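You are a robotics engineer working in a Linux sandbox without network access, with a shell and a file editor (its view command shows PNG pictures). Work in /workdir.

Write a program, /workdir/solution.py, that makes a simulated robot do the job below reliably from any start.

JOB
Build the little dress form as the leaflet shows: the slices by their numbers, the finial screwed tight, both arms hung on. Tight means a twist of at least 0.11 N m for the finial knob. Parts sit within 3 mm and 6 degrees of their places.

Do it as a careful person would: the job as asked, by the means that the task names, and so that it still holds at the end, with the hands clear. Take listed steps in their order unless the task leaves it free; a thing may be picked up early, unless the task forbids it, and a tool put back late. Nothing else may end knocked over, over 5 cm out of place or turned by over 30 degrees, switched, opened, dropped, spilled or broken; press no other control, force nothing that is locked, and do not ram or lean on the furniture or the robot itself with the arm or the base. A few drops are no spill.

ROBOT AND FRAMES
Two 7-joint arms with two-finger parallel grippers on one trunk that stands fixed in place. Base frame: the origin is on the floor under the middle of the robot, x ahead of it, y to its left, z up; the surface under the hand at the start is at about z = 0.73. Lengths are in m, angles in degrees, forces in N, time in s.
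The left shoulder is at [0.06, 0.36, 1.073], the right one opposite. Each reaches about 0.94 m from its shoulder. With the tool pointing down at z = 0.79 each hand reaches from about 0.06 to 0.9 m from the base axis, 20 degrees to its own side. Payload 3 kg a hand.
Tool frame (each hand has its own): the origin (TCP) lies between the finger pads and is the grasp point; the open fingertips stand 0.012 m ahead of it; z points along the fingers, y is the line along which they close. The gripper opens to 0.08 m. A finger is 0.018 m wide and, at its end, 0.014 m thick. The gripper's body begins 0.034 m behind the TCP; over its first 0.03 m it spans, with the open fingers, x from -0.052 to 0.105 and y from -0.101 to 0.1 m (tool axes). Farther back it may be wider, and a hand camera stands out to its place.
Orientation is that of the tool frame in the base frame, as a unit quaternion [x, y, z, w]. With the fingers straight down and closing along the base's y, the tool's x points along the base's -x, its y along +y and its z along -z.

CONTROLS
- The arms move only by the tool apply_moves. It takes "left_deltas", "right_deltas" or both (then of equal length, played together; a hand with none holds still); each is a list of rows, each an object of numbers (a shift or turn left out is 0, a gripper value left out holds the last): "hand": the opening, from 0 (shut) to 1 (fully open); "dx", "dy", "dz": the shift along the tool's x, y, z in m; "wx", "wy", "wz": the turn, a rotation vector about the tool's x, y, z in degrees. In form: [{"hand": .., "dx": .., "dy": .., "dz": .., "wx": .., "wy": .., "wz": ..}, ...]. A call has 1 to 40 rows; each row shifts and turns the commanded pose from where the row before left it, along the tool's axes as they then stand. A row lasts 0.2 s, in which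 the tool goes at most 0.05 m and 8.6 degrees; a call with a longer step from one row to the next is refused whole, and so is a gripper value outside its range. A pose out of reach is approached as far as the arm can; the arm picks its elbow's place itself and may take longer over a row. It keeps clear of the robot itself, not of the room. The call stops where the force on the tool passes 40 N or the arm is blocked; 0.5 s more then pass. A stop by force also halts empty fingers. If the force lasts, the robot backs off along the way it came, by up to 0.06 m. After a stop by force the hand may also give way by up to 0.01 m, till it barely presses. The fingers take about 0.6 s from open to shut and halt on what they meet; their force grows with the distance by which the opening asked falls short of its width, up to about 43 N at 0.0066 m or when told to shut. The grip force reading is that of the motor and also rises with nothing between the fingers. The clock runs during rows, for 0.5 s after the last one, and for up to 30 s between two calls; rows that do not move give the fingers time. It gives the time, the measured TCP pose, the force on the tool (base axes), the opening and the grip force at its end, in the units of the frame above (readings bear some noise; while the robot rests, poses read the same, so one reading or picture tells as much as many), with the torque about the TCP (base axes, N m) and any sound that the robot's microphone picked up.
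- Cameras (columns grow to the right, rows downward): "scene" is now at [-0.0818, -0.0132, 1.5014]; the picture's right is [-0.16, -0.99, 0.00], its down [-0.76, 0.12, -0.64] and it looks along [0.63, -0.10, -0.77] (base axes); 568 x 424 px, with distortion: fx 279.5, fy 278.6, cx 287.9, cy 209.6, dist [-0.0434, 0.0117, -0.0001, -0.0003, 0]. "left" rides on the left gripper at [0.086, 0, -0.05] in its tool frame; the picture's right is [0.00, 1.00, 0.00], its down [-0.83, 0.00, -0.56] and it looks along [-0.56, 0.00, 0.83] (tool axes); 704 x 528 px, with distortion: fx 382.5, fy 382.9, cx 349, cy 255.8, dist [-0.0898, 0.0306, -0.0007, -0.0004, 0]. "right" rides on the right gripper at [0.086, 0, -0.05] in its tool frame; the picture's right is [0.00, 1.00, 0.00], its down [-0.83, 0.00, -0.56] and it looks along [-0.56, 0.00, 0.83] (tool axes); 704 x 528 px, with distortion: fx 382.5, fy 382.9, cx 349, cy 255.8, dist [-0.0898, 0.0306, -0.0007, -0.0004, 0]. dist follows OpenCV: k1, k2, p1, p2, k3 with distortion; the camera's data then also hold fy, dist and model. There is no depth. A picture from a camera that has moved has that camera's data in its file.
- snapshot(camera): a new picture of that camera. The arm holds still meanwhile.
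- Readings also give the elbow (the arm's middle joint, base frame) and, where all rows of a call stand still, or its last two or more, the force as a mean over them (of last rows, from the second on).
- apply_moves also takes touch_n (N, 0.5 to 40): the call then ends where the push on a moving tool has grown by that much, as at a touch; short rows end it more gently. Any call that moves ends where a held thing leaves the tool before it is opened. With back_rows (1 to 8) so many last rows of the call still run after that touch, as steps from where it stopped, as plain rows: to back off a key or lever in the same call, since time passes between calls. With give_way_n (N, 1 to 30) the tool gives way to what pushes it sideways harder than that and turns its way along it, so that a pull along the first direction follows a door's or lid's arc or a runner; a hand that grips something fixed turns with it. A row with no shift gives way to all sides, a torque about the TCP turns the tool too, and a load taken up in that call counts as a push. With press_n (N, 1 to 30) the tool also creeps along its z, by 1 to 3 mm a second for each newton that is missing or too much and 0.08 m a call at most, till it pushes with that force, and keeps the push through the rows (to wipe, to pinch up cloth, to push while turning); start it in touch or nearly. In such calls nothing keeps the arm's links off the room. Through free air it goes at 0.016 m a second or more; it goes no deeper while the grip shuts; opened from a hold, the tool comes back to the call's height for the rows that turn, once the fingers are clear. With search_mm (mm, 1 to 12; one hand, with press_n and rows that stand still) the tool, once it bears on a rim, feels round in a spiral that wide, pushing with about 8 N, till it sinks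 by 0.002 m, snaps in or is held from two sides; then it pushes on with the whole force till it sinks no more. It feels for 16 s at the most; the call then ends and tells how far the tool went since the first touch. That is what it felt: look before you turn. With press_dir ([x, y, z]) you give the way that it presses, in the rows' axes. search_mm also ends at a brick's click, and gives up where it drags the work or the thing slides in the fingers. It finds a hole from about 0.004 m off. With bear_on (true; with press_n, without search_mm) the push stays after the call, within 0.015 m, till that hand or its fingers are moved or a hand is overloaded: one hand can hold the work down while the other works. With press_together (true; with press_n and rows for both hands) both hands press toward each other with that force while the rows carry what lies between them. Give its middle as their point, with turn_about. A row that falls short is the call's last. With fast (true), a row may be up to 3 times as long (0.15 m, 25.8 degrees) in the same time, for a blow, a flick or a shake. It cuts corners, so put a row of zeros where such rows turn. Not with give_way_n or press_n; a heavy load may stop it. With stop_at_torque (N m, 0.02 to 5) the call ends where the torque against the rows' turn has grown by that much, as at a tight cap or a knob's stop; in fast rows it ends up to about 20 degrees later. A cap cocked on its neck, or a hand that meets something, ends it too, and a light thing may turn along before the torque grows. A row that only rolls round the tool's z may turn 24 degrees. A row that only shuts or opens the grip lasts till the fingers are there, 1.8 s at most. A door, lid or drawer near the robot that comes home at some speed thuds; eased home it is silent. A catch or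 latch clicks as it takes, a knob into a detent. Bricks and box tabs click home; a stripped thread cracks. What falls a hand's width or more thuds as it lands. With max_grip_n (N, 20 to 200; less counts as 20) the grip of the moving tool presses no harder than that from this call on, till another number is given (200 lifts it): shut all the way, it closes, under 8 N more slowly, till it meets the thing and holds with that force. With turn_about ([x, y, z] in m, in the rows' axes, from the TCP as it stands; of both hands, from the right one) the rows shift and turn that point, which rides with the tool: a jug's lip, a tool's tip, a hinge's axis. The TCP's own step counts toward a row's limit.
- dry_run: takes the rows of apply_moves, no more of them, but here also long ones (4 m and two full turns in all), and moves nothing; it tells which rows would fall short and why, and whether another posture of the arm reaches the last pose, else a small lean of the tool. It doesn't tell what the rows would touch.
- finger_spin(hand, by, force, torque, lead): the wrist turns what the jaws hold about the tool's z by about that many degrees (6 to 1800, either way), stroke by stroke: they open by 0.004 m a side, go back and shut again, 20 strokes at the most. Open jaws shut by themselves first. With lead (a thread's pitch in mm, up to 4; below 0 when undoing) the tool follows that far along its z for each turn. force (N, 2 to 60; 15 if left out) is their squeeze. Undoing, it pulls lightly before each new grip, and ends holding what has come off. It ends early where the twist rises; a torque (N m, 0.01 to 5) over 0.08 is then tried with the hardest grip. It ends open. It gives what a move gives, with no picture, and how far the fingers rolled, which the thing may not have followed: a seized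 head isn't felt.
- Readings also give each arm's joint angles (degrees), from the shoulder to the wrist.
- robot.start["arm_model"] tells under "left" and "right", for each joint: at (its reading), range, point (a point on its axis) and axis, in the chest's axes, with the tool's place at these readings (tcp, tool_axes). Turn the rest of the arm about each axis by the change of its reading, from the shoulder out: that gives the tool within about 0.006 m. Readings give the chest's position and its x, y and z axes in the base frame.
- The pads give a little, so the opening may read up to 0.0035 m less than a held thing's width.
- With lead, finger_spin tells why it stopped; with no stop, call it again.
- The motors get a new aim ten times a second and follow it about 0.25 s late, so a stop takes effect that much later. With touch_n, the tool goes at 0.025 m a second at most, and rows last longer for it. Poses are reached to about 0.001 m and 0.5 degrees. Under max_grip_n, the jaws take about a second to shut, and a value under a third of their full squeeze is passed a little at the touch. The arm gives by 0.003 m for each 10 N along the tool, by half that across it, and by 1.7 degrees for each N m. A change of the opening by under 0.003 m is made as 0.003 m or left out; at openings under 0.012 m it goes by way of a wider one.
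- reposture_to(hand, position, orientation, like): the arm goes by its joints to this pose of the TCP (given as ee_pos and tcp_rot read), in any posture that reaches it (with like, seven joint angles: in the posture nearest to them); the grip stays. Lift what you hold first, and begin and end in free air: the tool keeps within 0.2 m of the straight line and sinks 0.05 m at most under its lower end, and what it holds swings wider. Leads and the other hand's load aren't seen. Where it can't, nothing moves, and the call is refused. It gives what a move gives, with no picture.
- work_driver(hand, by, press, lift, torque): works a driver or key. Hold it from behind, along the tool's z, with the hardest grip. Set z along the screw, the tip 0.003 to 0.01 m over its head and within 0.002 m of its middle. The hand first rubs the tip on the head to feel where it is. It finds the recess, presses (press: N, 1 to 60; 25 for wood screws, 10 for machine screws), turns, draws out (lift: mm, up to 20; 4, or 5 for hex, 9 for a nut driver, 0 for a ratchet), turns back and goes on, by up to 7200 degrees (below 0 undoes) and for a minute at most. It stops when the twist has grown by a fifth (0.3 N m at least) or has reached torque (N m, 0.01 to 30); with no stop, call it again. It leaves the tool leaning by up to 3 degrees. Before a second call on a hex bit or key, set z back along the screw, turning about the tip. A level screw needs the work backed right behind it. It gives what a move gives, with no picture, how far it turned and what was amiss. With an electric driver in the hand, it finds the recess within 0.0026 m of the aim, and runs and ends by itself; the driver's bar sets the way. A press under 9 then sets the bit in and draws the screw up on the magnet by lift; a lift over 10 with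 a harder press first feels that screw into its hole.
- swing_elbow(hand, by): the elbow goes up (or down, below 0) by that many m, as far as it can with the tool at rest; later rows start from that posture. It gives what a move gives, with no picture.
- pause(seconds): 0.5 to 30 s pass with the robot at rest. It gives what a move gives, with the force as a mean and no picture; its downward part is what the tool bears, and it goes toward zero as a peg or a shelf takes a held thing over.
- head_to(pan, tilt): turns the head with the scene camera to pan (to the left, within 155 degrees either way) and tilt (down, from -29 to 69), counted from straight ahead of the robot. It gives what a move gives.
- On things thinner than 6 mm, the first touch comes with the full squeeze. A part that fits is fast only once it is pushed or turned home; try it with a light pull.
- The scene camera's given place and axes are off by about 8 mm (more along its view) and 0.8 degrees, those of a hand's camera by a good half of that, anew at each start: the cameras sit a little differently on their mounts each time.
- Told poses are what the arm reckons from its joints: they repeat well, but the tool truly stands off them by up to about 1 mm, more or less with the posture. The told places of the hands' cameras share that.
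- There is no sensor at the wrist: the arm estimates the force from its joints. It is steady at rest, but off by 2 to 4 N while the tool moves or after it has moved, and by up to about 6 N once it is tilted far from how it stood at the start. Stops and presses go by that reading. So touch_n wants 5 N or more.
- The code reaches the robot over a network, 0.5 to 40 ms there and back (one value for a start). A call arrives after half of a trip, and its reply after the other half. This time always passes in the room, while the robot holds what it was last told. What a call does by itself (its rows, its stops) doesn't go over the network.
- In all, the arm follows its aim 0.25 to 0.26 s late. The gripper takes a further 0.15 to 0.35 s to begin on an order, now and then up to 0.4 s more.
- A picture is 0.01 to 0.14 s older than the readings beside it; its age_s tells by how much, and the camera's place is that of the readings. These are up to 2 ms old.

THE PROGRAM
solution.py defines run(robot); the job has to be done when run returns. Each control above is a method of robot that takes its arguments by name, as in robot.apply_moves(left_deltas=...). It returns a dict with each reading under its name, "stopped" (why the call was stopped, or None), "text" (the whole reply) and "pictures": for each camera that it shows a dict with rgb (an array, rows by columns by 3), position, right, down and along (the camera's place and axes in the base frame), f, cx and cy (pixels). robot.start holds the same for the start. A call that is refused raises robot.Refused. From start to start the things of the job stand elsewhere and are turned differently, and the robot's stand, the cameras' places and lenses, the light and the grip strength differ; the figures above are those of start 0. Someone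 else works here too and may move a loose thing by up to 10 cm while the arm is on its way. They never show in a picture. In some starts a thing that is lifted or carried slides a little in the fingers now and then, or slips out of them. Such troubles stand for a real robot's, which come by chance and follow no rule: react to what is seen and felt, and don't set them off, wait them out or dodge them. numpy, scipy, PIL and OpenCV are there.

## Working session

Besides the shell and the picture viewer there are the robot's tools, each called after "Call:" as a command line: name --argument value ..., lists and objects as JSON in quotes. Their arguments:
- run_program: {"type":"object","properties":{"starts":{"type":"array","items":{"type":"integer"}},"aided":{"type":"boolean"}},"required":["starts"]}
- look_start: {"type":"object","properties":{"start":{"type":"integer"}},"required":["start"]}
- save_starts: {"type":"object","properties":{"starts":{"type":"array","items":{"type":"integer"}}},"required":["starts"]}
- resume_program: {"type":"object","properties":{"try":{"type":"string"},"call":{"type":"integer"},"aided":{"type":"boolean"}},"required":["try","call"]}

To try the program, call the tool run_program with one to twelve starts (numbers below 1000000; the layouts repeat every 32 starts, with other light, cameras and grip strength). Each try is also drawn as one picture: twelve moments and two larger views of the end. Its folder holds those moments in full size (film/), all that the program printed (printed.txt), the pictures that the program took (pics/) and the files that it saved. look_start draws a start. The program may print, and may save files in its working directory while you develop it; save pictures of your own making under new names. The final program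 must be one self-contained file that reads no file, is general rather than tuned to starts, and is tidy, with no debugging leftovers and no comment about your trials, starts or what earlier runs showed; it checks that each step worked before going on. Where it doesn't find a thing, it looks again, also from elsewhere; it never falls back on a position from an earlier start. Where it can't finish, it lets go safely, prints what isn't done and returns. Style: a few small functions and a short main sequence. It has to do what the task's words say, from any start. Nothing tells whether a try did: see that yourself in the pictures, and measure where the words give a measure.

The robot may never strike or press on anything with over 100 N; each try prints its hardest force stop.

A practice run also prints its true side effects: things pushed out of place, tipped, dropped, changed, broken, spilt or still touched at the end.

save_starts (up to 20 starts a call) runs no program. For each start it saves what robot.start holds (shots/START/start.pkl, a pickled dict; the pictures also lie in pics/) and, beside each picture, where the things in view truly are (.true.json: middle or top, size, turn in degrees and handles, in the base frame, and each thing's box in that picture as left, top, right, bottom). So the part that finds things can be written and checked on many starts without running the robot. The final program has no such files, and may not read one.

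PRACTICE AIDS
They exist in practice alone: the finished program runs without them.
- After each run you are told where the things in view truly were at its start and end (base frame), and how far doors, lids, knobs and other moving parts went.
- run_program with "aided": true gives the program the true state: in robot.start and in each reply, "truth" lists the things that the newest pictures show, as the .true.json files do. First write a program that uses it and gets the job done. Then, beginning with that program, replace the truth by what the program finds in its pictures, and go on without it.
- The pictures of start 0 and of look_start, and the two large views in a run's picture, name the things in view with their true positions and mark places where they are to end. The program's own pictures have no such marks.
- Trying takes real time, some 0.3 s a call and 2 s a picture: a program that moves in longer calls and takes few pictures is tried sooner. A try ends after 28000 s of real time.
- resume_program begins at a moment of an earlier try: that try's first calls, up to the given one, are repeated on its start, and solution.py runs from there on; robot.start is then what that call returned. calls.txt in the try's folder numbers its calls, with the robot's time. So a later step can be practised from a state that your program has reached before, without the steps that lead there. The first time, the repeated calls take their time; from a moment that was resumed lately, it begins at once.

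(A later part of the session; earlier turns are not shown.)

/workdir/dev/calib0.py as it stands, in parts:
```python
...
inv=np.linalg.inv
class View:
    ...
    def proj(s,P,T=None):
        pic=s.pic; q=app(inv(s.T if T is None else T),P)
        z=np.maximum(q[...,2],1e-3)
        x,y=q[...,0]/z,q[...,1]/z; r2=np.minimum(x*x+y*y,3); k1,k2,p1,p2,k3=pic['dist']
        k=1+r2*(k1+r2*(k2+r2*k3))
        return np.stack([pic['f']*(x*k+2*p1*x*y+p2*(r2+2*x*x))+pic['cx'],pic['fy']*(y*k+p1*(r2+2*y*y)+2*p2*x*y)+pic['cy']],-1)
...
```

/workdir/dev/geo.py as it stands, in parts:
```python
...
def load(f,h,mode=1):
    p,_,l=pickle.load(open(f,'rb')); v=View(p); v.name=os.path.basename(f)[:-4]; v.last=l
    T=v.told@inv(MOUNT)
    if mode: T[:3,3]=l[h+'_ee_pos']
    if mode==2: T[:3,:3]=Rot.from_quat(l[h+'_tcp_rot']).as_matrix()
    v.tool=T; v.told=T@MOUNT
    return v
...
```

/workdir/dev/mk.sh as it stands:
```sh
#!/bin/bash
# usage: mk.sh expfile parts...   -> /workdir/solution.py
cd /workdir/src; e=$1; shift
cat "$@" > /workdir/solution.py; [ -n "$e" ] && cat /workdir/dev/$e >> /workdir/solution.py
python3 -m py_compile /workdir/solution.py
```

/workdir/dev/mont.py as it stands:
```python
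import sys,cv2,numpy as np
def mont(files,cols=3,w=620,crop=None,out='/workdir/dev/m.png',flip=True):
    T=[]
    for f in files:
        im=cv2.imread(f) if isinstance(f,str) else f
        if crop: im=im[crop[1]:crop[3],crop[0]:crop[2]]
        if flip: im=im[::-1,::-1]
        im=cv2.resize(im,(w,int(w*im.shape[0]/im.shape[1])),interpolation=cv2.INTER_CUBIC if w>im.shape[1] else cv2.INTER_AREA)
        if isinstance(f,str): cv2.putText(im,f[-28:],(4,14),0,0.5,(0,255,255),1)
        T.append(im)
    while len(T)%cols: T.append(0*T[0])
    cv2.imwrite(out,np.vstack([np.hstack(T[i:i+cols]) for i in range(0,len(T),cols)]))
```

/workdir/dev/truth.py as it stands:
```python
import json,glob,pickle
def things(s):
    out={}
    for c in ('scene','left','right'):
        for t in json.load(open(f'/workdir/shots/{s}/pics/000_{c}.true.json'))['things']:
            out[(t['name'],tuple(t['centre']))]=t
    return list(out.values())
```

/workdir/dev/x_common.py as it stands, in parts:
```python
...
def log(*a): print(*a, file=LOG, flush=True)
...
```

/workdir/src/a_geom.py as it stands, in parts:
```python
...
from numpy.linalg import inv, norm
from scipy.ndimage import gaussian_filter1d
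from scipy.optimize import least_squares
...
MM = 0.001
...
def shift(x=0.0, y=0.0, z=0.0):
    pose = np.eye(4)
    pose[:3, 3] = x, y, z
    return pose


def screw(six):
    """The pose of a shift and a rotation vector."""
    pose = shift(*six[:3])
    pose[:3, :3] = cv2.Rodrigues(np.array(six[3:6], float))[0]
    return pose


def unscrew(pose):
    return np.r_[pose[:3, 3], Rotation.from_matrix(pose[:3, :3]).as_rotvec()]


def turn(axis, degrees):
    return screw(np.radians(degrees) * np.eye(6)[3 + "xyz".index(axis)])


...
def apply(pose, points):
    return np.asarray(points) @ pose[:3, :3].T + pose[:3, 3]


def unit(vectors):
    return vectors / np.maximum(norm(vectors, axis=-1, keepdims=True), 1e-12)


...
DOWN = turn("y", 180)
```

```bash
cd /workdir; cp src/b_hand.py src/b_arm.py; sed -i 's/with np.errstate(invalid="ignore"):\n            bend/XX/' src/b_arm.py; python3 - <<'E'
s=open('/workdir/src/b_arm.py').read()
s=s.replace('with np.errstate(invalid="ignore"):\n            bend','with np.errstate(all="ignore"):\n            bend')
open('/workdir/src/b_arm.py','w').write(s)
E
cat > src/b_hand.py <<'E'


# ---------------------------------------------------------------- the hands

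def glide(start, goal, step=0.04):
    """The poses of a straight move, one for each row."""
    way, spin = goal[:3, 3] - start[:3, 3], unscrew(inv(start) @ goal)[3:]
    count = int(np.ceil(max(norm(way) / step, np.degrees(norm(spin)) / 7, 1e-3)))
    return [shift(*share * way) @ start @ screw(np.r_[0, 0, 0, share * spin])
            for share in np.arange(1, count + 1) / count]


def rows_through(poses):
    steps = [unscrew(inv(a) @ b) for a, b in zip(poses, poses[1:])]
    return [dict(zip(("dx", "dy", "dz", "wx", "wy", "wz"),
                     np.r_[step[:3], np.degrees(step[3:])].tolist())) for step in steps]


class Hand(Arm):
    """One arm with its gripper and camera."""

    def __init__(self, robot, side):
        super().__init__(1 if side == "left" else -1)
        self.robot, self.side = robot, side
        self.read(robot.start)
        self.aim = self.pose

    def read(self, reply):
        self.reply, self.stopped = reply, reply["stopped"]
        self.pose = shift(*reply[self.side + "_ee_pos"])
        self.pose[:3, :3] = Rotation.from_quat(reply[self.side + "_tcp_rot"]).as_matrix()
        self.joints = np.array(reply[self.side + "_joint angles"])
        self.gap = reply[self.side + "_finger_gap"]
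        self.force = np.array(reply[self.side + "_ft_force"])

    def play(self, rows, **options):
        self.read(self.robot.apply_moves(**{self.side + "_deltas": rows}, **options))

    def follow(self, poses, rest=2, **options):
        """Runs through the poses and stands still for some rows; True if nothing stopped it."""
        self.play(rows_through([self.aim] + poses + poses[-1:] * rest), **options)
        self.aim = self.pose if self.stopped or "press_n" in options else poses[-1]
        return not self.stopped

    def move(self, goal, step=0.04, **options):
        return self.follow(glide(self.aim, goal, step), **options)

    def assume(self, joints):
        """Goes to a posture by the joints."""
        pose = self.forward(joints)[2]
        quaternion = Rotation.from_matrix(pose[:3, :3]).as_quat()
        self.read(self.robot.reposture_to(hand=self.side, position=pose[:3, 3].tolist(),
                                          orientation=quaternion.tolist(), like=joints.tolist()))
        self.aim = pose

    def fingers(self, gap, **options):
        self.play([{"hand": float(np.clip(gap / 0.08, 0, 1))}], **options)
E
cat > dev/e_t.py <<'E'
np.set_printoptions(suppress=True,precision=1,linewidth=200)
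def extra(r): return [l[:200] for l in r["text"].split("\n") if not l.startswith(("right_", "left_", "chest", "head", "time", "stops so", "left joints", "right joints"))]
def go(h, q):
    t = h.reply["time"]; q0 = h.joints
    try: h.assume(q)
    except h.robot.Refused as e: log("REFUSED", q, str(e)[:400]); return False
    log("go dt %.1f maxdq %.0f" % (h.reply["time"] - t, abs(q - q0).max()), q, "dq", h.joints - q, "err", ((h.pose - h.aim)[:3, 3] * 1e3), extra(h.reply)); return True
def run(robot):
    H = {s: Hand(robot, s) for s in ("left", "right")}
    for h in H.values(): go(h, h.postures([shift(0.36, 0.46 * h.sign, 1.12) @ DOWN])[0][0])
    h = H["right"]
    for x, y, yaw in [(0.5, -0.36, 0), (0.6, 0.1, 150), (0.3, 0.3, 0), (0.7, -0.3, -90), (0.39, -0.36, 0), (0.35, -0.33, 90), (0.285, -0.497, 85), (0.27, -0.42, 0), (0.27, -0.42, 180), (0.31, -0.36, 30), (0.5, -0.1, 0)]:
        P = shift(x, y, 0.8) @ turn("z", yaw) @ DOWN
        log("==", x, y, yaw)
        if x > 0.45: P = shift(z=0.1) @ P
        q, c = h.postures([shift(z=0.1) @ P, P])
        if q is None: log("none"); continue
        if not go(h, q[0]): continue
        log(robot.dry_run(right_deltas=rows_through([h.aim, P]))["text"][:300])
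        h.move(P); log(" down", q[1], h.joints - q[1], ((h.pose - h.aim)[:3, 3] * 1e3), extra(h.reply))
        h.move(shift(z=0.1) @ P); log(" up", h.joints - q[0], ((h.pose - h.aim)[:3, 3] * 1e3), extra(h.reply))
E
dev/mk.sh x_common.py a_geom.py b_arm.py b_hand.py; cat dev/e_t.py >> solution.py
```

```text
(no output)
```

Call:
run_program --starts '[1]' --aided true

```text
start 1: the program ran to its end; ended at 55 s after 30 calls; force stops 0; side effects: none; picture: runs/011_start1/film.png
truly, at the start (base frame, m): dress form stand middle [0.496, -0.126, 0.78], turned 25.0 degrees; hem slice middle [0.563, -0.288, 0.753], turned -84.0 degrees; hip slice middle [0.301, 0.198, 0.753], turned -145.0 degrees; belly slice middle [0.453, -0.436, 0.753], turned 136.0 degrees; waist slice middle [0.551, 0.124, 0.753], turned -10.0 degrees; midriff slice middle [0.349, -0.327, 0.753], turned 154.0 degrees; rib slice middle [0.566, 0.239, 0.753], turned -66.0 degrees; bust slice middle [0.483, 0.026, 0.753], turned 0.0 degrees; shoulder slice middle [0.285, -0.497, 0.754], turned 85.0 degrees; form neck middle [0.347, 0.295, 0.759], turned -70.0 degrees; neck disc middle [0.311, -0.119, 0.749], turned -89.0 degrees; form arm middle [0.534, -0.519, 0.797], turned -89.0 degrees; form arm middle [0.531, -0.42, 0.797], turned 91.0 degrees; finial knob middle [0.267, -0.148, 0.75], turned -32.0 degrees; green work board middle [0.426, -0.116, 0.782], turned -89.0 degrees; dress form leaflet middle [0.75, -0.11, 0.863], turned -91.0 degrees
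truly, at the end (base frame, m): dress form stand middle [0.496, -0.126, 0.78], turned 25.0 degrees; hem slice middle [0.563, -0.288, 0.753], turned -84.0 degrees; hip slice middle [0.301, 0.198, 0.753], turned -145.0 degrees; belly slice middle [0.453, -0.436, 0.753], turned 136.0 degrees; waist slice middle [0.551, 0.124, 0.753], turned -10.0 degrees; midriff slice middle [0.349, -0.327, 0.753], turned 154.0 degrees; rib slice middle [0.566, 0.239, 0.753], turned -66.0 degrees; bust slice middle [0.483, 0.026, 0.753], turned 0.0 degrees; shoulder slice middle [0.285, -0.497, 0.754], turned 85.0 degrees; form neck middle [0.347, 0.295, 0.759], turned -70.0 degrees; neck disc middle [0.311, -0.119, 0.749], turned -89.0 degrees; form arm middle [0.534, -0.519, 0.797], turned -89.0 degrees; form arm middle [0.531, -0.42, 0.797], turned 91.0 degrees; finial knob middle [0.267, -0.148, 0.75], turned -32.0 degrees; green work board middle [0.426, -0.116, 0.782], turned -89.0 degrees; dress form leaflet middle [0.768, -0.113, 0.863], turned -87.0 degrees
```

```bash
cd /workdir/runs; cat $(ls -d 0* | tail -1)/log.txt
```

```text
go dt 2.2 maxdq 58 [-18.4 -44.7  -0.  151.   -0.   73.7 -18.4] dq [ 0.9 -0.2 -0.8  0.1 -0.5 -0.1  0.3] err [-0.5 -0.2  0.5] []
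go dt 3.9 maxdq 34 [-18.4 -44.7   0.  151.    0.   73.7 -18.4] dq [ 0.7 -0.1 -0.6  0.1 -0.4 -0.1  0.3] err [-0.4  0.   0. ] []
== 0.5 -0.36 0
go dt 1.8 maxdq 32 [  0.  -12.9   0.  144.4   0.   48.5   0. ] dq [ 0.2 -0.1 -0.1 -0.  -0.1  0.1  0. ] err [-0.2  0.6  0.4] []
every row is in reach
 down [  0.   -0.6   0.  148.7   0.   31.8   0. ] [ 0.1 -0.  -0.2 -0.   0.  -0.  -0.1] [ 0.3 -0.2  0. ] []
 up [ 0.1 -0.1 -0.1 -0.   0.   0.1  0. ] [-0.1 -0.1  0.5] []
== 0.6 0.1 150
go dt 3.3 maxdq 110 [  40.4   32.3   -0.    82.8    0.    64.8 -109.6] dq [ 0.4 -0.  -0.6  0.1  0.6 -0.1 -0.5] err [0.2 0.3 0.1] []
every row is in reach
 down [  40.4   38.9   -0.    87.3    0.    53.8 -109.6] [-0.4 -0.1  0.4  0.  -0.1 -0.1 -0.1] [ 0.2 -0.2  0.4] []
 up [ 0.7 -0.1 -1.   0.2  0.8 -0.1 -0.6] [ 0.1 -0.4  0.6] []
== 0.3 0.3 0
go dt 5.0 maxdq 180 [70.  37.6 -0.  89.5  0.  52.9 70. ] dq [ 0.3  0.1 -0.3 -0.1  0.   0.1 -0.2] err [-0.5  0.1 -0.5] []
every row is in reach
 down [70.  47.4 -0.  88.7  0.  43.9 70. ] [ 0.1 -0.1  0.   0.1 -0.  -0.1  0.3] [ 0.  -0.5  0. ] []
 up [-0.1 -0.   0.2  0.  -0.2 -0.1  0.4] [ 0.1 -0.2 -0.2] []
== 0.7 -0.3 -90
go dt 3.3 maxdq 65 [  5.4  20.   -0.  102.1   0.   57.8  95.4] dq [ 1.   0.2 -1.1 -0.3  0.5  0.3 -0.4] err [ 0.3  0.8 -0.2] []
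every row is in reach
 down [  5.4  27.9  -0.  106.    0.   46.1  95.4] [ 1.1  0.1 -1.3 -0.3  0.9  0.3 -0.8] [ 0.5 -0.3 -0.2] []
 up [ 1.6  0.1 -1.8 -0.2  0.8  0.4 -0.7] [ 0.1 -0.1  0.3] []
== 0.39 -0.36 0
go dt 4.1 maxdq 140 [ 115.2   53.4 -102.9  162.6   66.    59.   -45. ] dq [ 0.2 -0.6 -0.3  0.1 -0.7 -0.5  0.3] err [-0.4  0.2  0.1] []
every row is in reach
 down [ 77.5  19.6 -61.6 161.6  63.7  19.2 -45. ] [ 18.6  27.5 -13.4  -2.4  20.8  26.   -9.9] [-0.4  0.   0.4] []
 up [ 0.7 -1.9 -0.8  0.2 -1.5 -1.7  0.8] [ 0.1 -0.2  0.5] []
== 0.35 -0.33 90
go dt 5.9 maxdq 177 [ -50.8  -58.9   73.4  169.2   67.7   62.5 -129.1] dq [ 2.   4.7 -2.5  0.3 -3.4 -4.3  2. ] err [0.5 0.2 0.4] []
every row is in reach
 down [ -91.6  -13.6  115.6  168.    64.3   13.6 -129.1] [ 19.4 -28.2 -12.3  -2.7  22.   27.  -10.7] [0.5 0.1 0.2] []
 up [ 3.   6.5 -3.6  0.6 -4.7 -5.9  2.9] [-0.3  0.1  0.4] []
== 0.285 -0.497 85
none
== 0.27 -0.42 0
none
== 0.27 -0.42 180
none
== 0.31 -0.36 30
none
== 0.5 -0.1 0
go dt 4.7 maxdq 169 [-63.5  12.9  95.6 130.7 -16.4  51.7  42.6] dq [-0.2  0.3  0.3  0.1 -0.5  0.1  0.4] err [-0.  -0.1  0.5] []
every row is in reach
 down [-17.1  13.9  46.9 134.6 -16.9  37.   42.6] [-15.8   6.7  15.5  -0.7 -12.2   3.    8.6] [-0.2 -0.1  0.7] []
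 up [-2.6 -3.5  2.1  0.2  4.3 -0.8 -3.1] [0.2 0.3 0.5] []
```

```bash
cd /workdir/dev; python3 - <<'E'
import pickle,cv2,numpy as np
from geo import *
from mont import mont
from truth import things
G=pickle.load(open('geo.pkl','rb')); print([k for k in G])
T={t['name']:t for t in things(0)}
print(T['finial knob'],[t for t in things(0) if t['name']=='form arm'])
ims=[]
for k in ('r_finial0','r_finial1','r_finial2','r_arm0','r_arm1','r_arm2'):
    if k not in G: continue
    v=G[k]; c=T['finial knob']['centre'] if 'fin' in k else T['form arm']['centre']; u=v.proj(np.array(c)).astype(int); s=70 if 'fin' in k else 260
    ims.append(cv2.getRectSubPix(v.pic['rgb'][...,::-1].copy(),(2*s,2*s),tuple(map(float,u))))
mont(ims,3,600)
E
```

```text
['l_bust0', 'l_bust1', 'l_bust2', 'l_hip0', 'l_hip1', 'l_hip2', 'l_rib0', 'l_rib1', 'l_rib2', 'l_waist0', 'l_waist1', 'l_waist2', 'left', 'r_arm0', 'r_arm1', 'r_arm2', 'r_belly0', 'r_belly1', 'r_belly2', 'r_disc0', 'r_disc1', 'r_disc2', 'r_finial0', 'r_finial1', 'r_finial2', 'r_hem0', 'r_hem1', 'r_hem2', 'r_midriff0', 'r_midriff1', 'r_midriff2', 'r_neck0', 'r_neck1', 'r_neck2', 'r_shoulder0', 'r_shoulder1', 'r_shoulder2', 'r_stand0', 'r_stand1', 'r_stand2', 'right']
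{'name': 'finial knob', 'centre': [0.382, -0.011, 0.741], 'size': [0.022, 0.022, 0.029], 'yaw': -176.0, 'tilt': 78, 'foot_top_z': [0.723, 0.759], 'box': [685, 61, 717, 89]} [{'name': 'form arm', 'centre': [0.675, -0.515, 0.797], 'size': [0.044, 0.021, 0.096], 'yaw': -90.0, 'tilt': 2, 'foot_top_z': [0.748, 0.846], 'box': [173, 310, 216, 379]}, {'name': 'form arm', 'centre': [0.675, -0.415, 0.797], 'size': [0.044, 0.021, 0.096], 'yaw': 90.0, 'tilt': 2, 'foot_top_z': [0.748, 0.846], 'box': [264, 311, 308, 381]}]
```

View /workdir/dev/m.png

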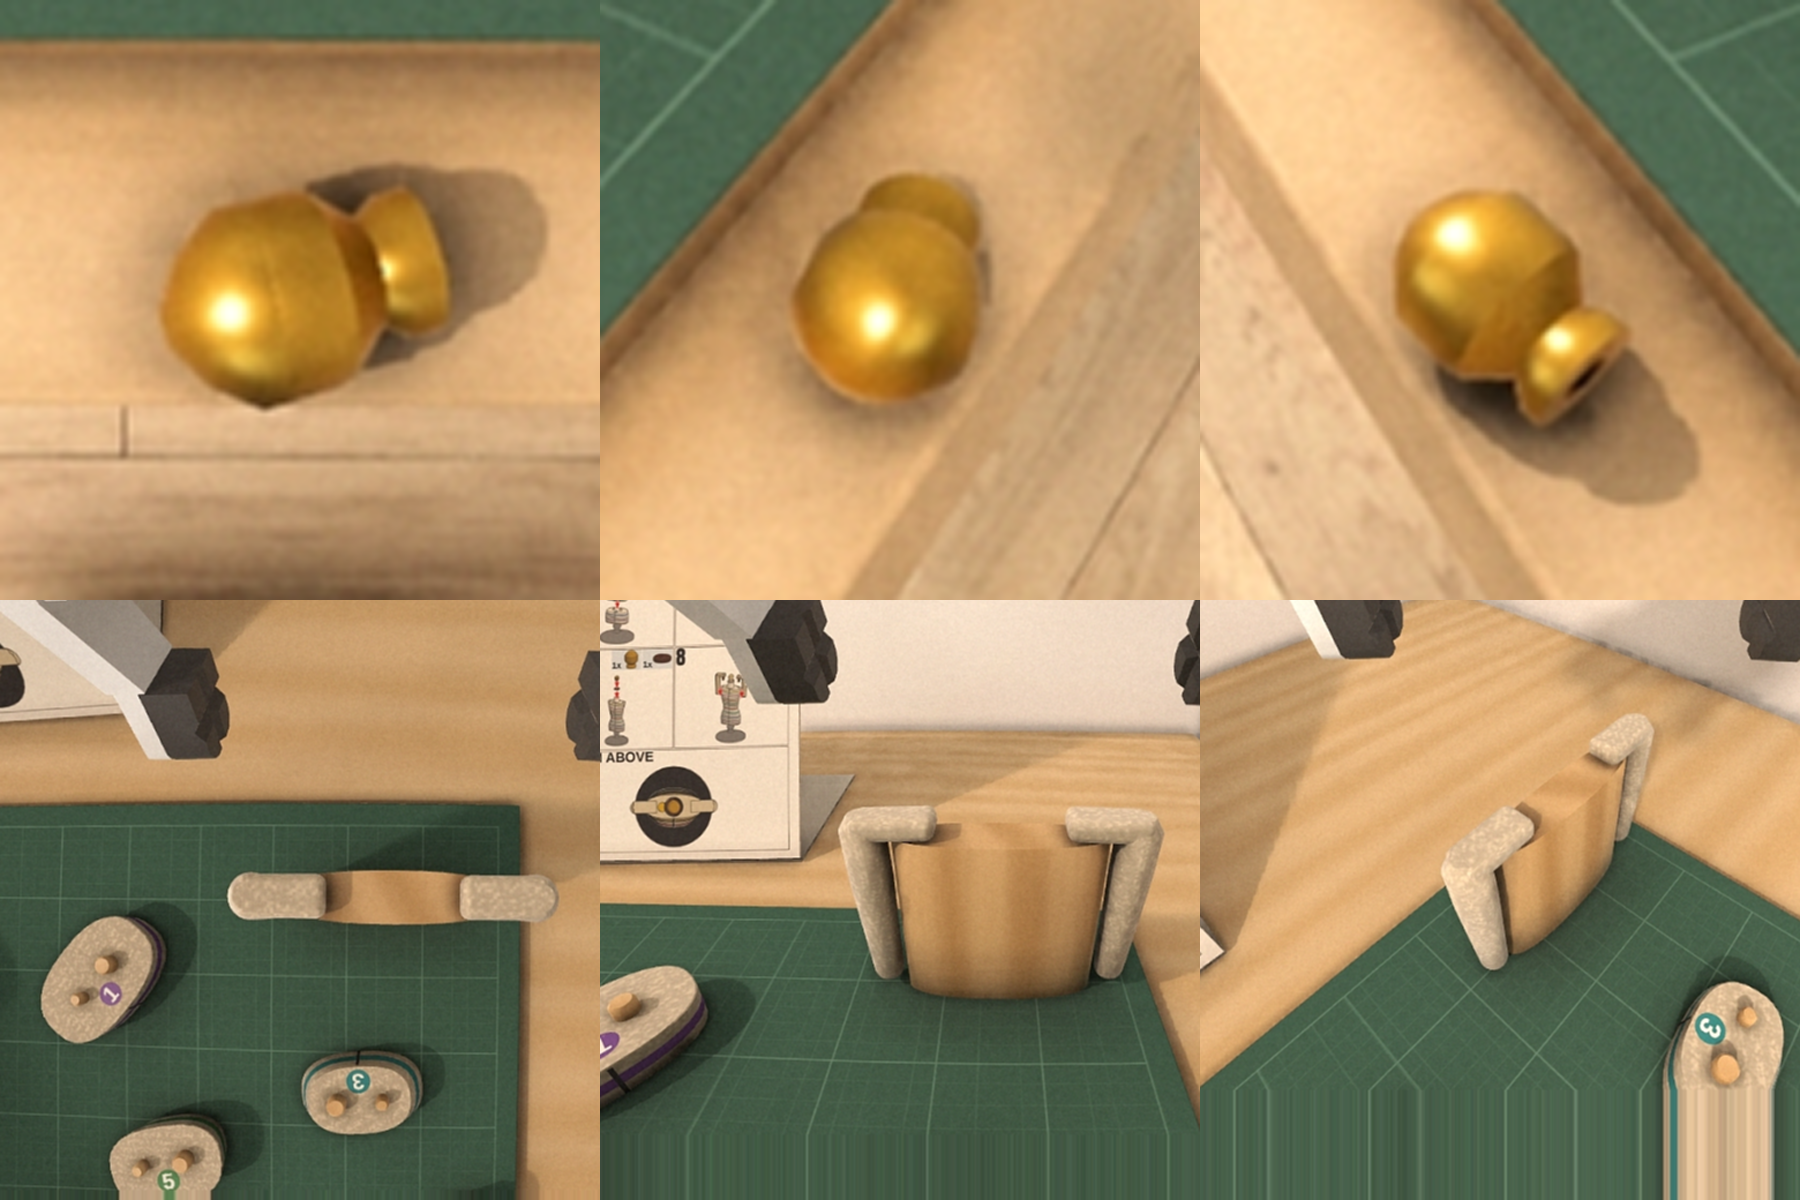

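```bash
cd /workdir; python3 - <<'E'
s=open('/workdir/src/b_arm.py').read()
s=s.replace('''        q = np.r_[q, q * [1, -1, 1, 1, 1, 1, 1] + [180, 0, 180, 0, 0, 0, 0]] * self.mirror
''','''        q = np.array([q, q * [1, -1, 1, 1, 1, 1, 1] + [180, 0, 180, 0, 0, 0, 0]]) * self.mirror
''')
s=s.replace('''        q = np.array([self.solutions(pose, rolls) for pose in poses])
''','''        q = np.array([self.solutions(pose, rolls) for pose in poses])
        swapped = abs(q[:, ::-1] - q[0]).sum(3) < abs(q - q[0]).sum(3)
        q = np.where(swapped[..., None], q[:, ::-1], q).reshape(len(poses), -1, 7)
''')
open('/workdir/src/b_arm.py','w').write(s)
E
cat > src/c_shape.py <<'E'


# ---------------------------------------------------------------- the look of things (in mm)

def oval(a, front, back, z, count=32):
    """The outline of a slice; its front is toward -y."""
    around = np.arange(count) * 2 * np.pi / count
    x, y = (np.sign(v) * abs(v) ** 0.8 for v in (np.cos(around), np.sin(around)))
    return np.c_[a * x, np.where(y < 0, front, back) * y, np.full(count, z)]


def lathe(*profile, x=0.0, y=0.0, count=20):
    """The points of a round body, from its (radius, height) pairs."""
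    around = np.arange(count) * 2 * np.pi / count
    return np.array([(x + r * np.cos(a), y + r * np.sin(a), z) for r, z in profile for a in around])


def block(xs, ys, zs):
    return np.array(list(itertools.product(xs, ys, zs)), float)


def square(half, zs, x=0.0):
    return block((x - half, x + half), (-half, half), zs)


class Shape:
    """Convex pieces, each a material and its corners, with points along their edges and skin."""

    def __init__(self, pieces, spacing=1.5):
        self.planes, edges, skin = [], [], []
        for material, corners in pieces:
            hull = ConvexHull(corners * MM)
            self.planes.append(np.unique(hull.equations.round(7), axis=0))
            edges += self.edge_points(hull, spacing * MM)
            skin += [(*row, material) for row in self.skin_points(hull, 1.6 * spacing * MM)]
        self.edges = np.array(edges)
        skin = list(itertools.compress(skin, self.depth(np.array([row[0] for row in skin])) < 2e-5))
        self.points, self.normals, self.materials = (np.array(column) for column in zip(*skin))
        self.corners = np.concatenate([corners for _, corners in pieces]) * MM
        self.box = np.array([self.corners.min(0), self.corners.max(0)])
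        self.middle, self.radius = self.box.mean(0), norm(np.ptp(self.box, axis=0)) / 2

    @staticmethod
    def edge_points(hull, spacing):
        """Rows of a point, the way its edge runs and the normals of the faces beside it."""
        rows = []
        for face, corner in np.ndindex(hull.neighbors.shape):
            normals = hull.equations[[face, hull.neighbors[face, corner]], :3]
            if face < hull.neighbors[face, corner] and normals[0] @ normals[1] < 0.99999:
                a, b = hull.points[np.delete(hull.simplices[face], corner)]
                count = max(1, round(norm(b - a) / spacing))
                rows += [(a + (b - a) * (i + 0.5) / count, unit(b - a), *normals) for i in range(count)]
        return rows

    @staticmethod
    def skin_points(hull, spacing):
        """Evenly spread points on the faces, each with its normal."""
        a, b, c = hull.points[hull.simplices].transpose(1, 0, 2)
        areas = np.cumsum(norm(np.cross(b - a, c - a), axis=1)) / 2
        face = np.searchsorted(areas, np.arange(0, areas[-1], spacing ** 2))
        shares = np.outer(np.arange(len(face)), (0.7549, 0.5698)) % 1
        u, v = np.where(shares.sum(1, keepdims=True) > 1, 1 - shares, shares).T[..., None]
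        return zip(a[face] + u * (b - a)[face] + v * (c - a)[face], hull.equations[face, :3])

    def depth(self, points):
        """How deep the points lie inside."""
        return -np.min([(points @ p[:, :3].T + p[:, 3]).max(1) for p in self.planes], axis=0)

    def hides(self, eye, points, slack=0.4 * MM):
        """Which of the points the shape hides from the eye."""
        hidden, length = np.zeros(len(points), bool), norm(points - eye, axis=1)
        for planes in self.planes:
            rate = (points - eye) @ planes[:, :3].T + 1e-12
            cross = -(planes[:, :3] @ eye + planes[:, 3] + 5e-5) / rate
            enter = np.where(rate < 0, cross, 0).max(1)
            hidden |= (enter < np.where(rate > 0, cross, 9).min(1)) & (enter < 1 - slack / length)
        return hidden


OUTLINES = np.array([(43, 26, 29), (44, 27, 30), (40, 25, 27), (32, 22, 21), (33, 23, 21),
                     (37, 29, 23), (40, 33, 25), (46, 25, 24), (50, 19, 20)], float)
SLICES = {"hem": "purple", "hip": "blue", "belly": "teal", "waist": "red",
          "midriff": "lime", "rib": "orange", "bust": "pink", "shoulder": "yellow"}


def pegs(z):
    return [("wood", lathe((r, z), (r, z + 7), (r - 1, z + 8), x=x)) for x, r in ((14, 5.5), (-14, 3.7))]


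def slice_shape(number, colour):
    def section(z, extra=0.0):
        return oval(*(OUTLINES[number - 1] * (20 - z) + OUTLINES[number] * z) / 20 + extra, z)

    pieces = [("linen", np.r_[section(0), section(20)]),
              (colour, np.r_[section(7, 0.15), section(13, 0.15)])]
    pieces += [("black", lathe((r, -0.1), (r, 1), x=x)) for x, r in ((14, 5.9), (-14, 4.1))]
    if number < len(SLICES):
        return Shape(pieces + pegs(20) + [(colour, lathe((7.4, 19), (7.4, 20.1), y=-12.5))])
    return Shape(pieces + [("black", square(4.3, (19, 20.1), x)) for x in (-37, 37)]
                 + [("wood", square(6, (20, 30))), (colour, lathe((7.4, 19), (7.4, 20.1), x=-19))])


SHAPES = {name: slice_shape(i + 1, colour) for i, (name, colour) in enumerate(SLICES.items())}
SHAPES["stand"] = Shape([("walnut", np.r_[oval(*OUTLINES[0], 68), oval(*OUTLINES[0], 75)]),
                         ("black", lathe((65, 0), (65, 8), (14, 20), count=40)),
                         ("black", lathe((9, 20), (9, 68)))] + pegs(75))
SHAPES["neck"] = Shape([("linen", lathe((15.5, 0), (13, 24), count=32)),
                        ("brass", lathe((3, 24), (3, 40), count=12)), ("black", square(6.25, (-0.1, 1)))])
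SHAPES["disc"] = Shape([("walnut", lathe((14.5, 0), (14.5, 5), count=32))])
SHAPES["finial"] = Shape([("brass", lathe((7.5, 0), (7.5, 2.5), (5, 6))),
                          ("brass", lathe((5, 6), (9.5, 10), (11, 17), (9.5, 23), (5, 27.5), (0.5, 29))),
                          ("black", lathe((3.2, -0.1), (3.2, 1), count=12))])
SHAPES["arm"] = Shape([("linen", np.r_[block((-9,), (-9, 9), (0, 11)), lathe((10, 0), (10, 11), x=25)]),
                       ("linen", lathe((10, 0), (6.5, -80), (3, -85), x=25)), ("wood", square(4, (-16, 0)))])
E
cat > src/d_view.py <<'E'


# ---------------------------------------------------------------- pictures

class View:
    """A picture, the pose of its camera and what stands in the way (shapes with their poses)."""

    def __init__(self, picture, pose, screens=()):
        self.rgb = picture["rgb"].astype(np.float32)
        self.lens = np.array([[picture["f"], 0, picture["cx"]], [0, picture["fy"], picture["cy"]], [0, 0, 1]])
        self.distortion = np.array(picture["dist"], float)
        self.pose, self.screens = pose, list(screens)

    def project(self, points):
        """The pixels of points in the base frame."""
        local = apply(inv(self.pose), points)
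        x, y = np.moveaxis(local[..., :2] / np.maximum(local[..., 2:], 1e-3), -1, 0).clip(-2, 2)
        k1, k2, p1, p2, k3 = self.distortion
        rr = x * x + y * y
        scale = 1 + rr * (k1 + rr * (k2 + rr * k3)) + 2 * p1 * y + 2 * p2 * x
        return np.stack([x * scale + p2 * rr, y * scale + p1 * rr], -1) * self.lens.diagonal()[:2] + self.lens[:2, 2]

    def onto(self, pixels, z):
        """Where the rays through the pixels meet the level plane at height z."""
        flat = cv2.undistortPointsIter(np.array(pixels, float).reshape(-1, 1, 2), self.lens, self.distortion,
                                       None, None, (3, 20, 1e-6)).reshape(-1, 2)
        rays = np.c_[flat, np.ones(len(flat))] @ self.pose[:3, :3].T
        return self.pose[:3, 3] + rays * ((z - self.pose[2, 3]) / np.minimum(rays[:, 2:], -1e-3))

    def sample(self, pixels, image=None):
        image = self.rgb if image is None else image
        flat = pixels.reshape(-1, 2).astype(np.float32)
        padded = np.resize(flat, (len(flat) // 512 + 1, 512, 2)) if len(flat) else np.zeros((1, 1, 2), np.float32)
        values = cv2.remap(image, padded, None, cv2.INTER_LINEAR, borderMode=cv2.BORDER_REPLICATE)
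        return values.reshape(-1, *image.shape[2:])[:len(flat)].reshape(pixels.shape[:-1] + image.shape[2:])

    def frames(self, points, border=3):
        pixels = self.project(points)
        return ((pixels > border) & (pixels < np.array(self.rgb.shape[1::-1]) - border)).all(-1)

    def shows(self, points, screens=()):
        """Which points lie in the picture and behind no screen."""
        seen = self.frames(points)
        for shape, pose in self.screens + list(screens):
            eye, local = inv(pose)[:3] @ self.pose[:, 3], apply(inv(pose), points[seen])
            near = norm(np.cross(unit(local - eye), shape.middle - eye), axis=1) < shape.radius
            seen[np.flatnonzero(seen)[near]] = ~shape.hides(eye, local[near])
        return seen

    def outline(self, shape, pose, screens=()):
        """Points on the shape's creases and contours that show, and the way they run."""
        points, ways, normals = shape.edges[:, 0], shape.edges[:, 1], shape.edges[:, 2:]
        facing = np.einsum("nij,nj->ni", normals, inv(pose)[:3] @ self.pose[:, 3] - points) > 0
        crease = (normals[:, 0] * normals[:, 1]).sum(1) < 0.6
        keep = np.flatnonzero((facing[:, 0] != facing[:, 1]) | (facing.all(1) & crease))
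        keep = keep[self.shows(apply(pose, points[keep]), [(shape, pose), *screens])]
        return points[keep], ways[keep]

    def contrast(self, pixels, normals, offsets):
        """How sharply the picture changes across an edge, at these offsets from each of its pixels."""
        along = np.linspace(-1.5, 1.5, 3)[:, None, None, None] * normals[:, None, ::-1] * (1, -1)
        colour = self.sample(pixels[:, None] + offsets[:, None] * normals[:, None] + along).mean(0)
        change = gaussian_filter1d(colour, 1.4, axis=1, order=1, mode="nearest") * 2
        shade = (change * unit(colour + 5)).sum(2)
        hue = np.maximum((change ** 2).sum(2) - shade ** 2, 0)
        return np.sqrt(shade ** 2 + 16 * hue) / (norm(colour.mean(1), axis=1, keepdims=True) + 30)


def fit(shape, pose, views, spread, reach=8, screens=(), prior=None):
    """Moves a shape till its edges lie on those in the pictures; gives its pose and the share that do.

    spread: how far it may be off, along (mm) and about (degrees) the base axes; reach: in pixels.
    """
    prior = pose if prior is None else prior
    spread = np.maximum(np.r_[np.multiply(spread[:3], MM), np.radians(spread[3:])], 1e-6)
    for width in (reach, max(reach / 2, 3), 3, 3):
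        offsets, middle = np.arange(-width - 2, width + 2.1, 0.5), apply(pose, shape.middle)
        found = [edge_evidence(view, shape, pose, offsets, screens) for view in views]
        slopes, evidence = (np.concatenate(column) for column in zip(*found))
        if len(slopes) < 12:
            return pose, 0.0
        drift = np.r_[middle - apply(prior, shape.middle), unscrew(pose @ inv(prior))[3:]]
        step = np.zeros(6)
        for blur in np.geomspace(width / 2.5, 0.8, 12):
            weights = evidence * np.exp(-0.5 * ((offsets - (slopes @ step)[:, None]) / blur) ** 2)
            total = weights.sum(1) + 1e-9
            trust = total / (total + 0.4) / (6 * max(blur, 1) ** 2)
            step = np.linalg.solve((slopes.T * trust) @ slopes + np.diag(spread ** -2),
                                   slopes.T @ (trust * (weights @ offsets) / total) - drift / spread ** 2)
        pose = shift(*middle) @ screw(step) @ shift(*-middle) @ pose
    return pose, np.mean(total > 0.4)


def edge_evidence(view, shape, pose, offsets, screens):
    """For each edge point: how it moves across its edge with the pose, and where edges are seen."""
    points, ways = view.outline(shape, pose, screens)
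    points, ways = apply(pose, points), ways @ pose[:3, :3].T
    pixels = view.project(points)
    motion = (view.project(points[:, None] + 1e-5 * np.eye(3)) - pixels[:, None]) / 1e-5
    normals = unit(np.einsum("ni,nij->nj", ways, motion))[:, ::-1] * (1, -1)
    across = np.einsum("nij,nj->ni", motion, normals)
    contrast = view.contrast(pixels, normals, offsets)
    crest = maximum_filter1d(contrast, 7, axis=1) + 1e-6
    evidence = (contrast / crest) ** 4 * crest ** 2 / (crest ** 2 + 0.05 ** 2)
    return np.c_[across, np.cross(points - apply(pose, shape.middle), across)], evidence
E
sed -i 's/from scipy.ndimage import gaussian_filter1d/from scipy.ndimage import gaussian_filter1d, maximum_filter1d/' src/a_geom.py
cat > dev/core.py <<'E'
import glob,os,pickle,time,sys
_files=[f for f in sorted(glob.glob('/workdir/src/[a-y]_*.py'))]
exec(compile(''.join(open(f).read() for f in _files),'all','exec'))
from mont import mont
np.set_printoptions(suppress=True,precision=2,linewidth=200)
def overlay(v,items,size=None,zoom=None,screens=(),out=600):
    """items: list of (shape,pose[,color])"""
    pts=[v.project(apply(it[1],v.outline(it[0],it[1],screens)[0])) for it in items]
    allp=np.concatenate(pts) if sum(map(len,pts)) else np.array([[0,0],[700,520.]])
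    c=(allp.min(0)+allp.max(0))/2; s=size or np.ptp(allp,axis=0).max()*1.15+16; k=out/s
    A=np.array([[k,0,out/2-k*c[0]],[0,k,out/2-k*c[1]]])
    im=cv2.warpAffine(np.ascontiguousarray(v.rgb[...,::-1]).clip(0,255).astype(np.uint8),A,(out,out),flags=cv2.INTER_CUBIC)
    for it,p in zip(items,pts):
        for q in p: cv2.circle(im,tuple(int(round(x*8)) for x in A@np.r_[q,1]),8,it[2] if len(it)>2 else (255,255,0),-1,cv2.LINE_AA,3)
    return im
def tpose(t,name=None):
    sh=SHAPES[name]
    return shift(*t['centre'])@turn('z',t['yaw'])@shift(*-sh.middle)
def diff(a,b,shape=None):
    m=np.zeros(3) if shape is None else shape.middle
    return np.r_[(apply(a,m)-apply(b,m))*1e3,np.degrees(unscrew(a@inv(b))[3:])]
E
cat > dev/t3.py <<'E'
t0=__import__('time').time()
from core import *
print('load',time.time()-t0)
import calib0,geo
from truth import things
G=pickle.load(open('geo.pkl','rb'))
TT=things(0)
def truth(n):
    key={'neck':'form neck','disc':'neck disc','stand':'dress form stand','arm':'form arm'}.get(n,n)
    return [t for t in TT if t['name'].startswith(key)][0]
def views(n): return [View(G[k].pic,G[k].T) for k in sorted(G) if k[2:-1]==n]
if __name__=='__main__':
  ims=[]
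  for n in sys.argv[1:]:
    V=views(n); sh=SHAPES[n]; T=tpose(truth(n),n)
    t=time.time(); P,q=fit(sh,T,V,(3,3,.1,.1,.1,3)); print(n,diff(P,T,sh),q,time.time()-t,len(sh.edges),len(sh.points))
    for v in V:
        P1,q=fit(sh,shift(0.002,-0.002)@P@turn('z',4),[v],(3,3,.1,.1,.1,5),reach=12); P2,q2=fit(sh,P,[v],(3,3,3,3,3,5)); print('   ',diff(P1,P,sh),q,diff(P2,P,sh))
    ims+=[overlay(v,[(sh,P)]) for v in V]
  mont(ims,3,600)
E
cd dev; python3 t3.py hem shoulder stand
```

```text
load 1.4021351337432861
hem [ 0.12  0.43 -0.08 -0.02  0.01  0.16] 1.0 0.1033177375793457 1960 2382
    [ 0.   -0.03 -0.02  0.    0.    0.07] 1.0 [-0.01 -0.03 -0.56 -0.27 -0.    0.07]
    [ 0.    0.01 -0.02 -0.    0.01 -0.04] 1.0 [ 0.17 -0.34 -0.68 -0.68  0.29  0.19]
    [ 0.02 -0.   -0.02 -0.01  0.01  0.1 ] 1.0 [ 0.16  0.23 -0.5  -0.11  0.14  0.1 ]
shoulder [ 0.42 -0.44  0.   -0.02  0.02 -0.47] 0.9585336538461539 0.11251306533813477 2320 2219
    [-0.09  0.01  0.   -0.01  0.   -0.  ] 0.9485420240137221 [-0.1   0.04  0.02 -0.26 -0.06 -0.03]
    [ 0.09 -0.05 -0.02  0.    0.01  0.01] 0.9396709323583181 [ 0.3  -0.46 -0.74 -0.13 -0.27  0.17]
    [ 0.04  0.01 -0.01 -0.01  0.01  0.02] 0.99812734082397 [ 0.05  0.05 -0.12 -0.4   0.13 -0.02]
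stand [ 0.19  0.23  0.28 -0.02  0.01 -0.14] 0.9562937062937062 0.09062671661376953 3760 7559
    [-0.06  0.01  0.1  -0.04  0.    0.25] 1.0 [-0.06  0.01  1.38 -0.16  0.    0.17]
    [ 0.07 -0.39  0.01 -0.01 -0.01  0.28] 0.9335548172757475 [-0.01 -0.23  0.43 -0.22 -0.11  0.2 ]
    [ 0.15  0.3   0.02  0.02 -0.02 -0.23] 0.9739413680781759 [ 0.05  0.14  0.44  0.24 -0.12 -0.31]
```

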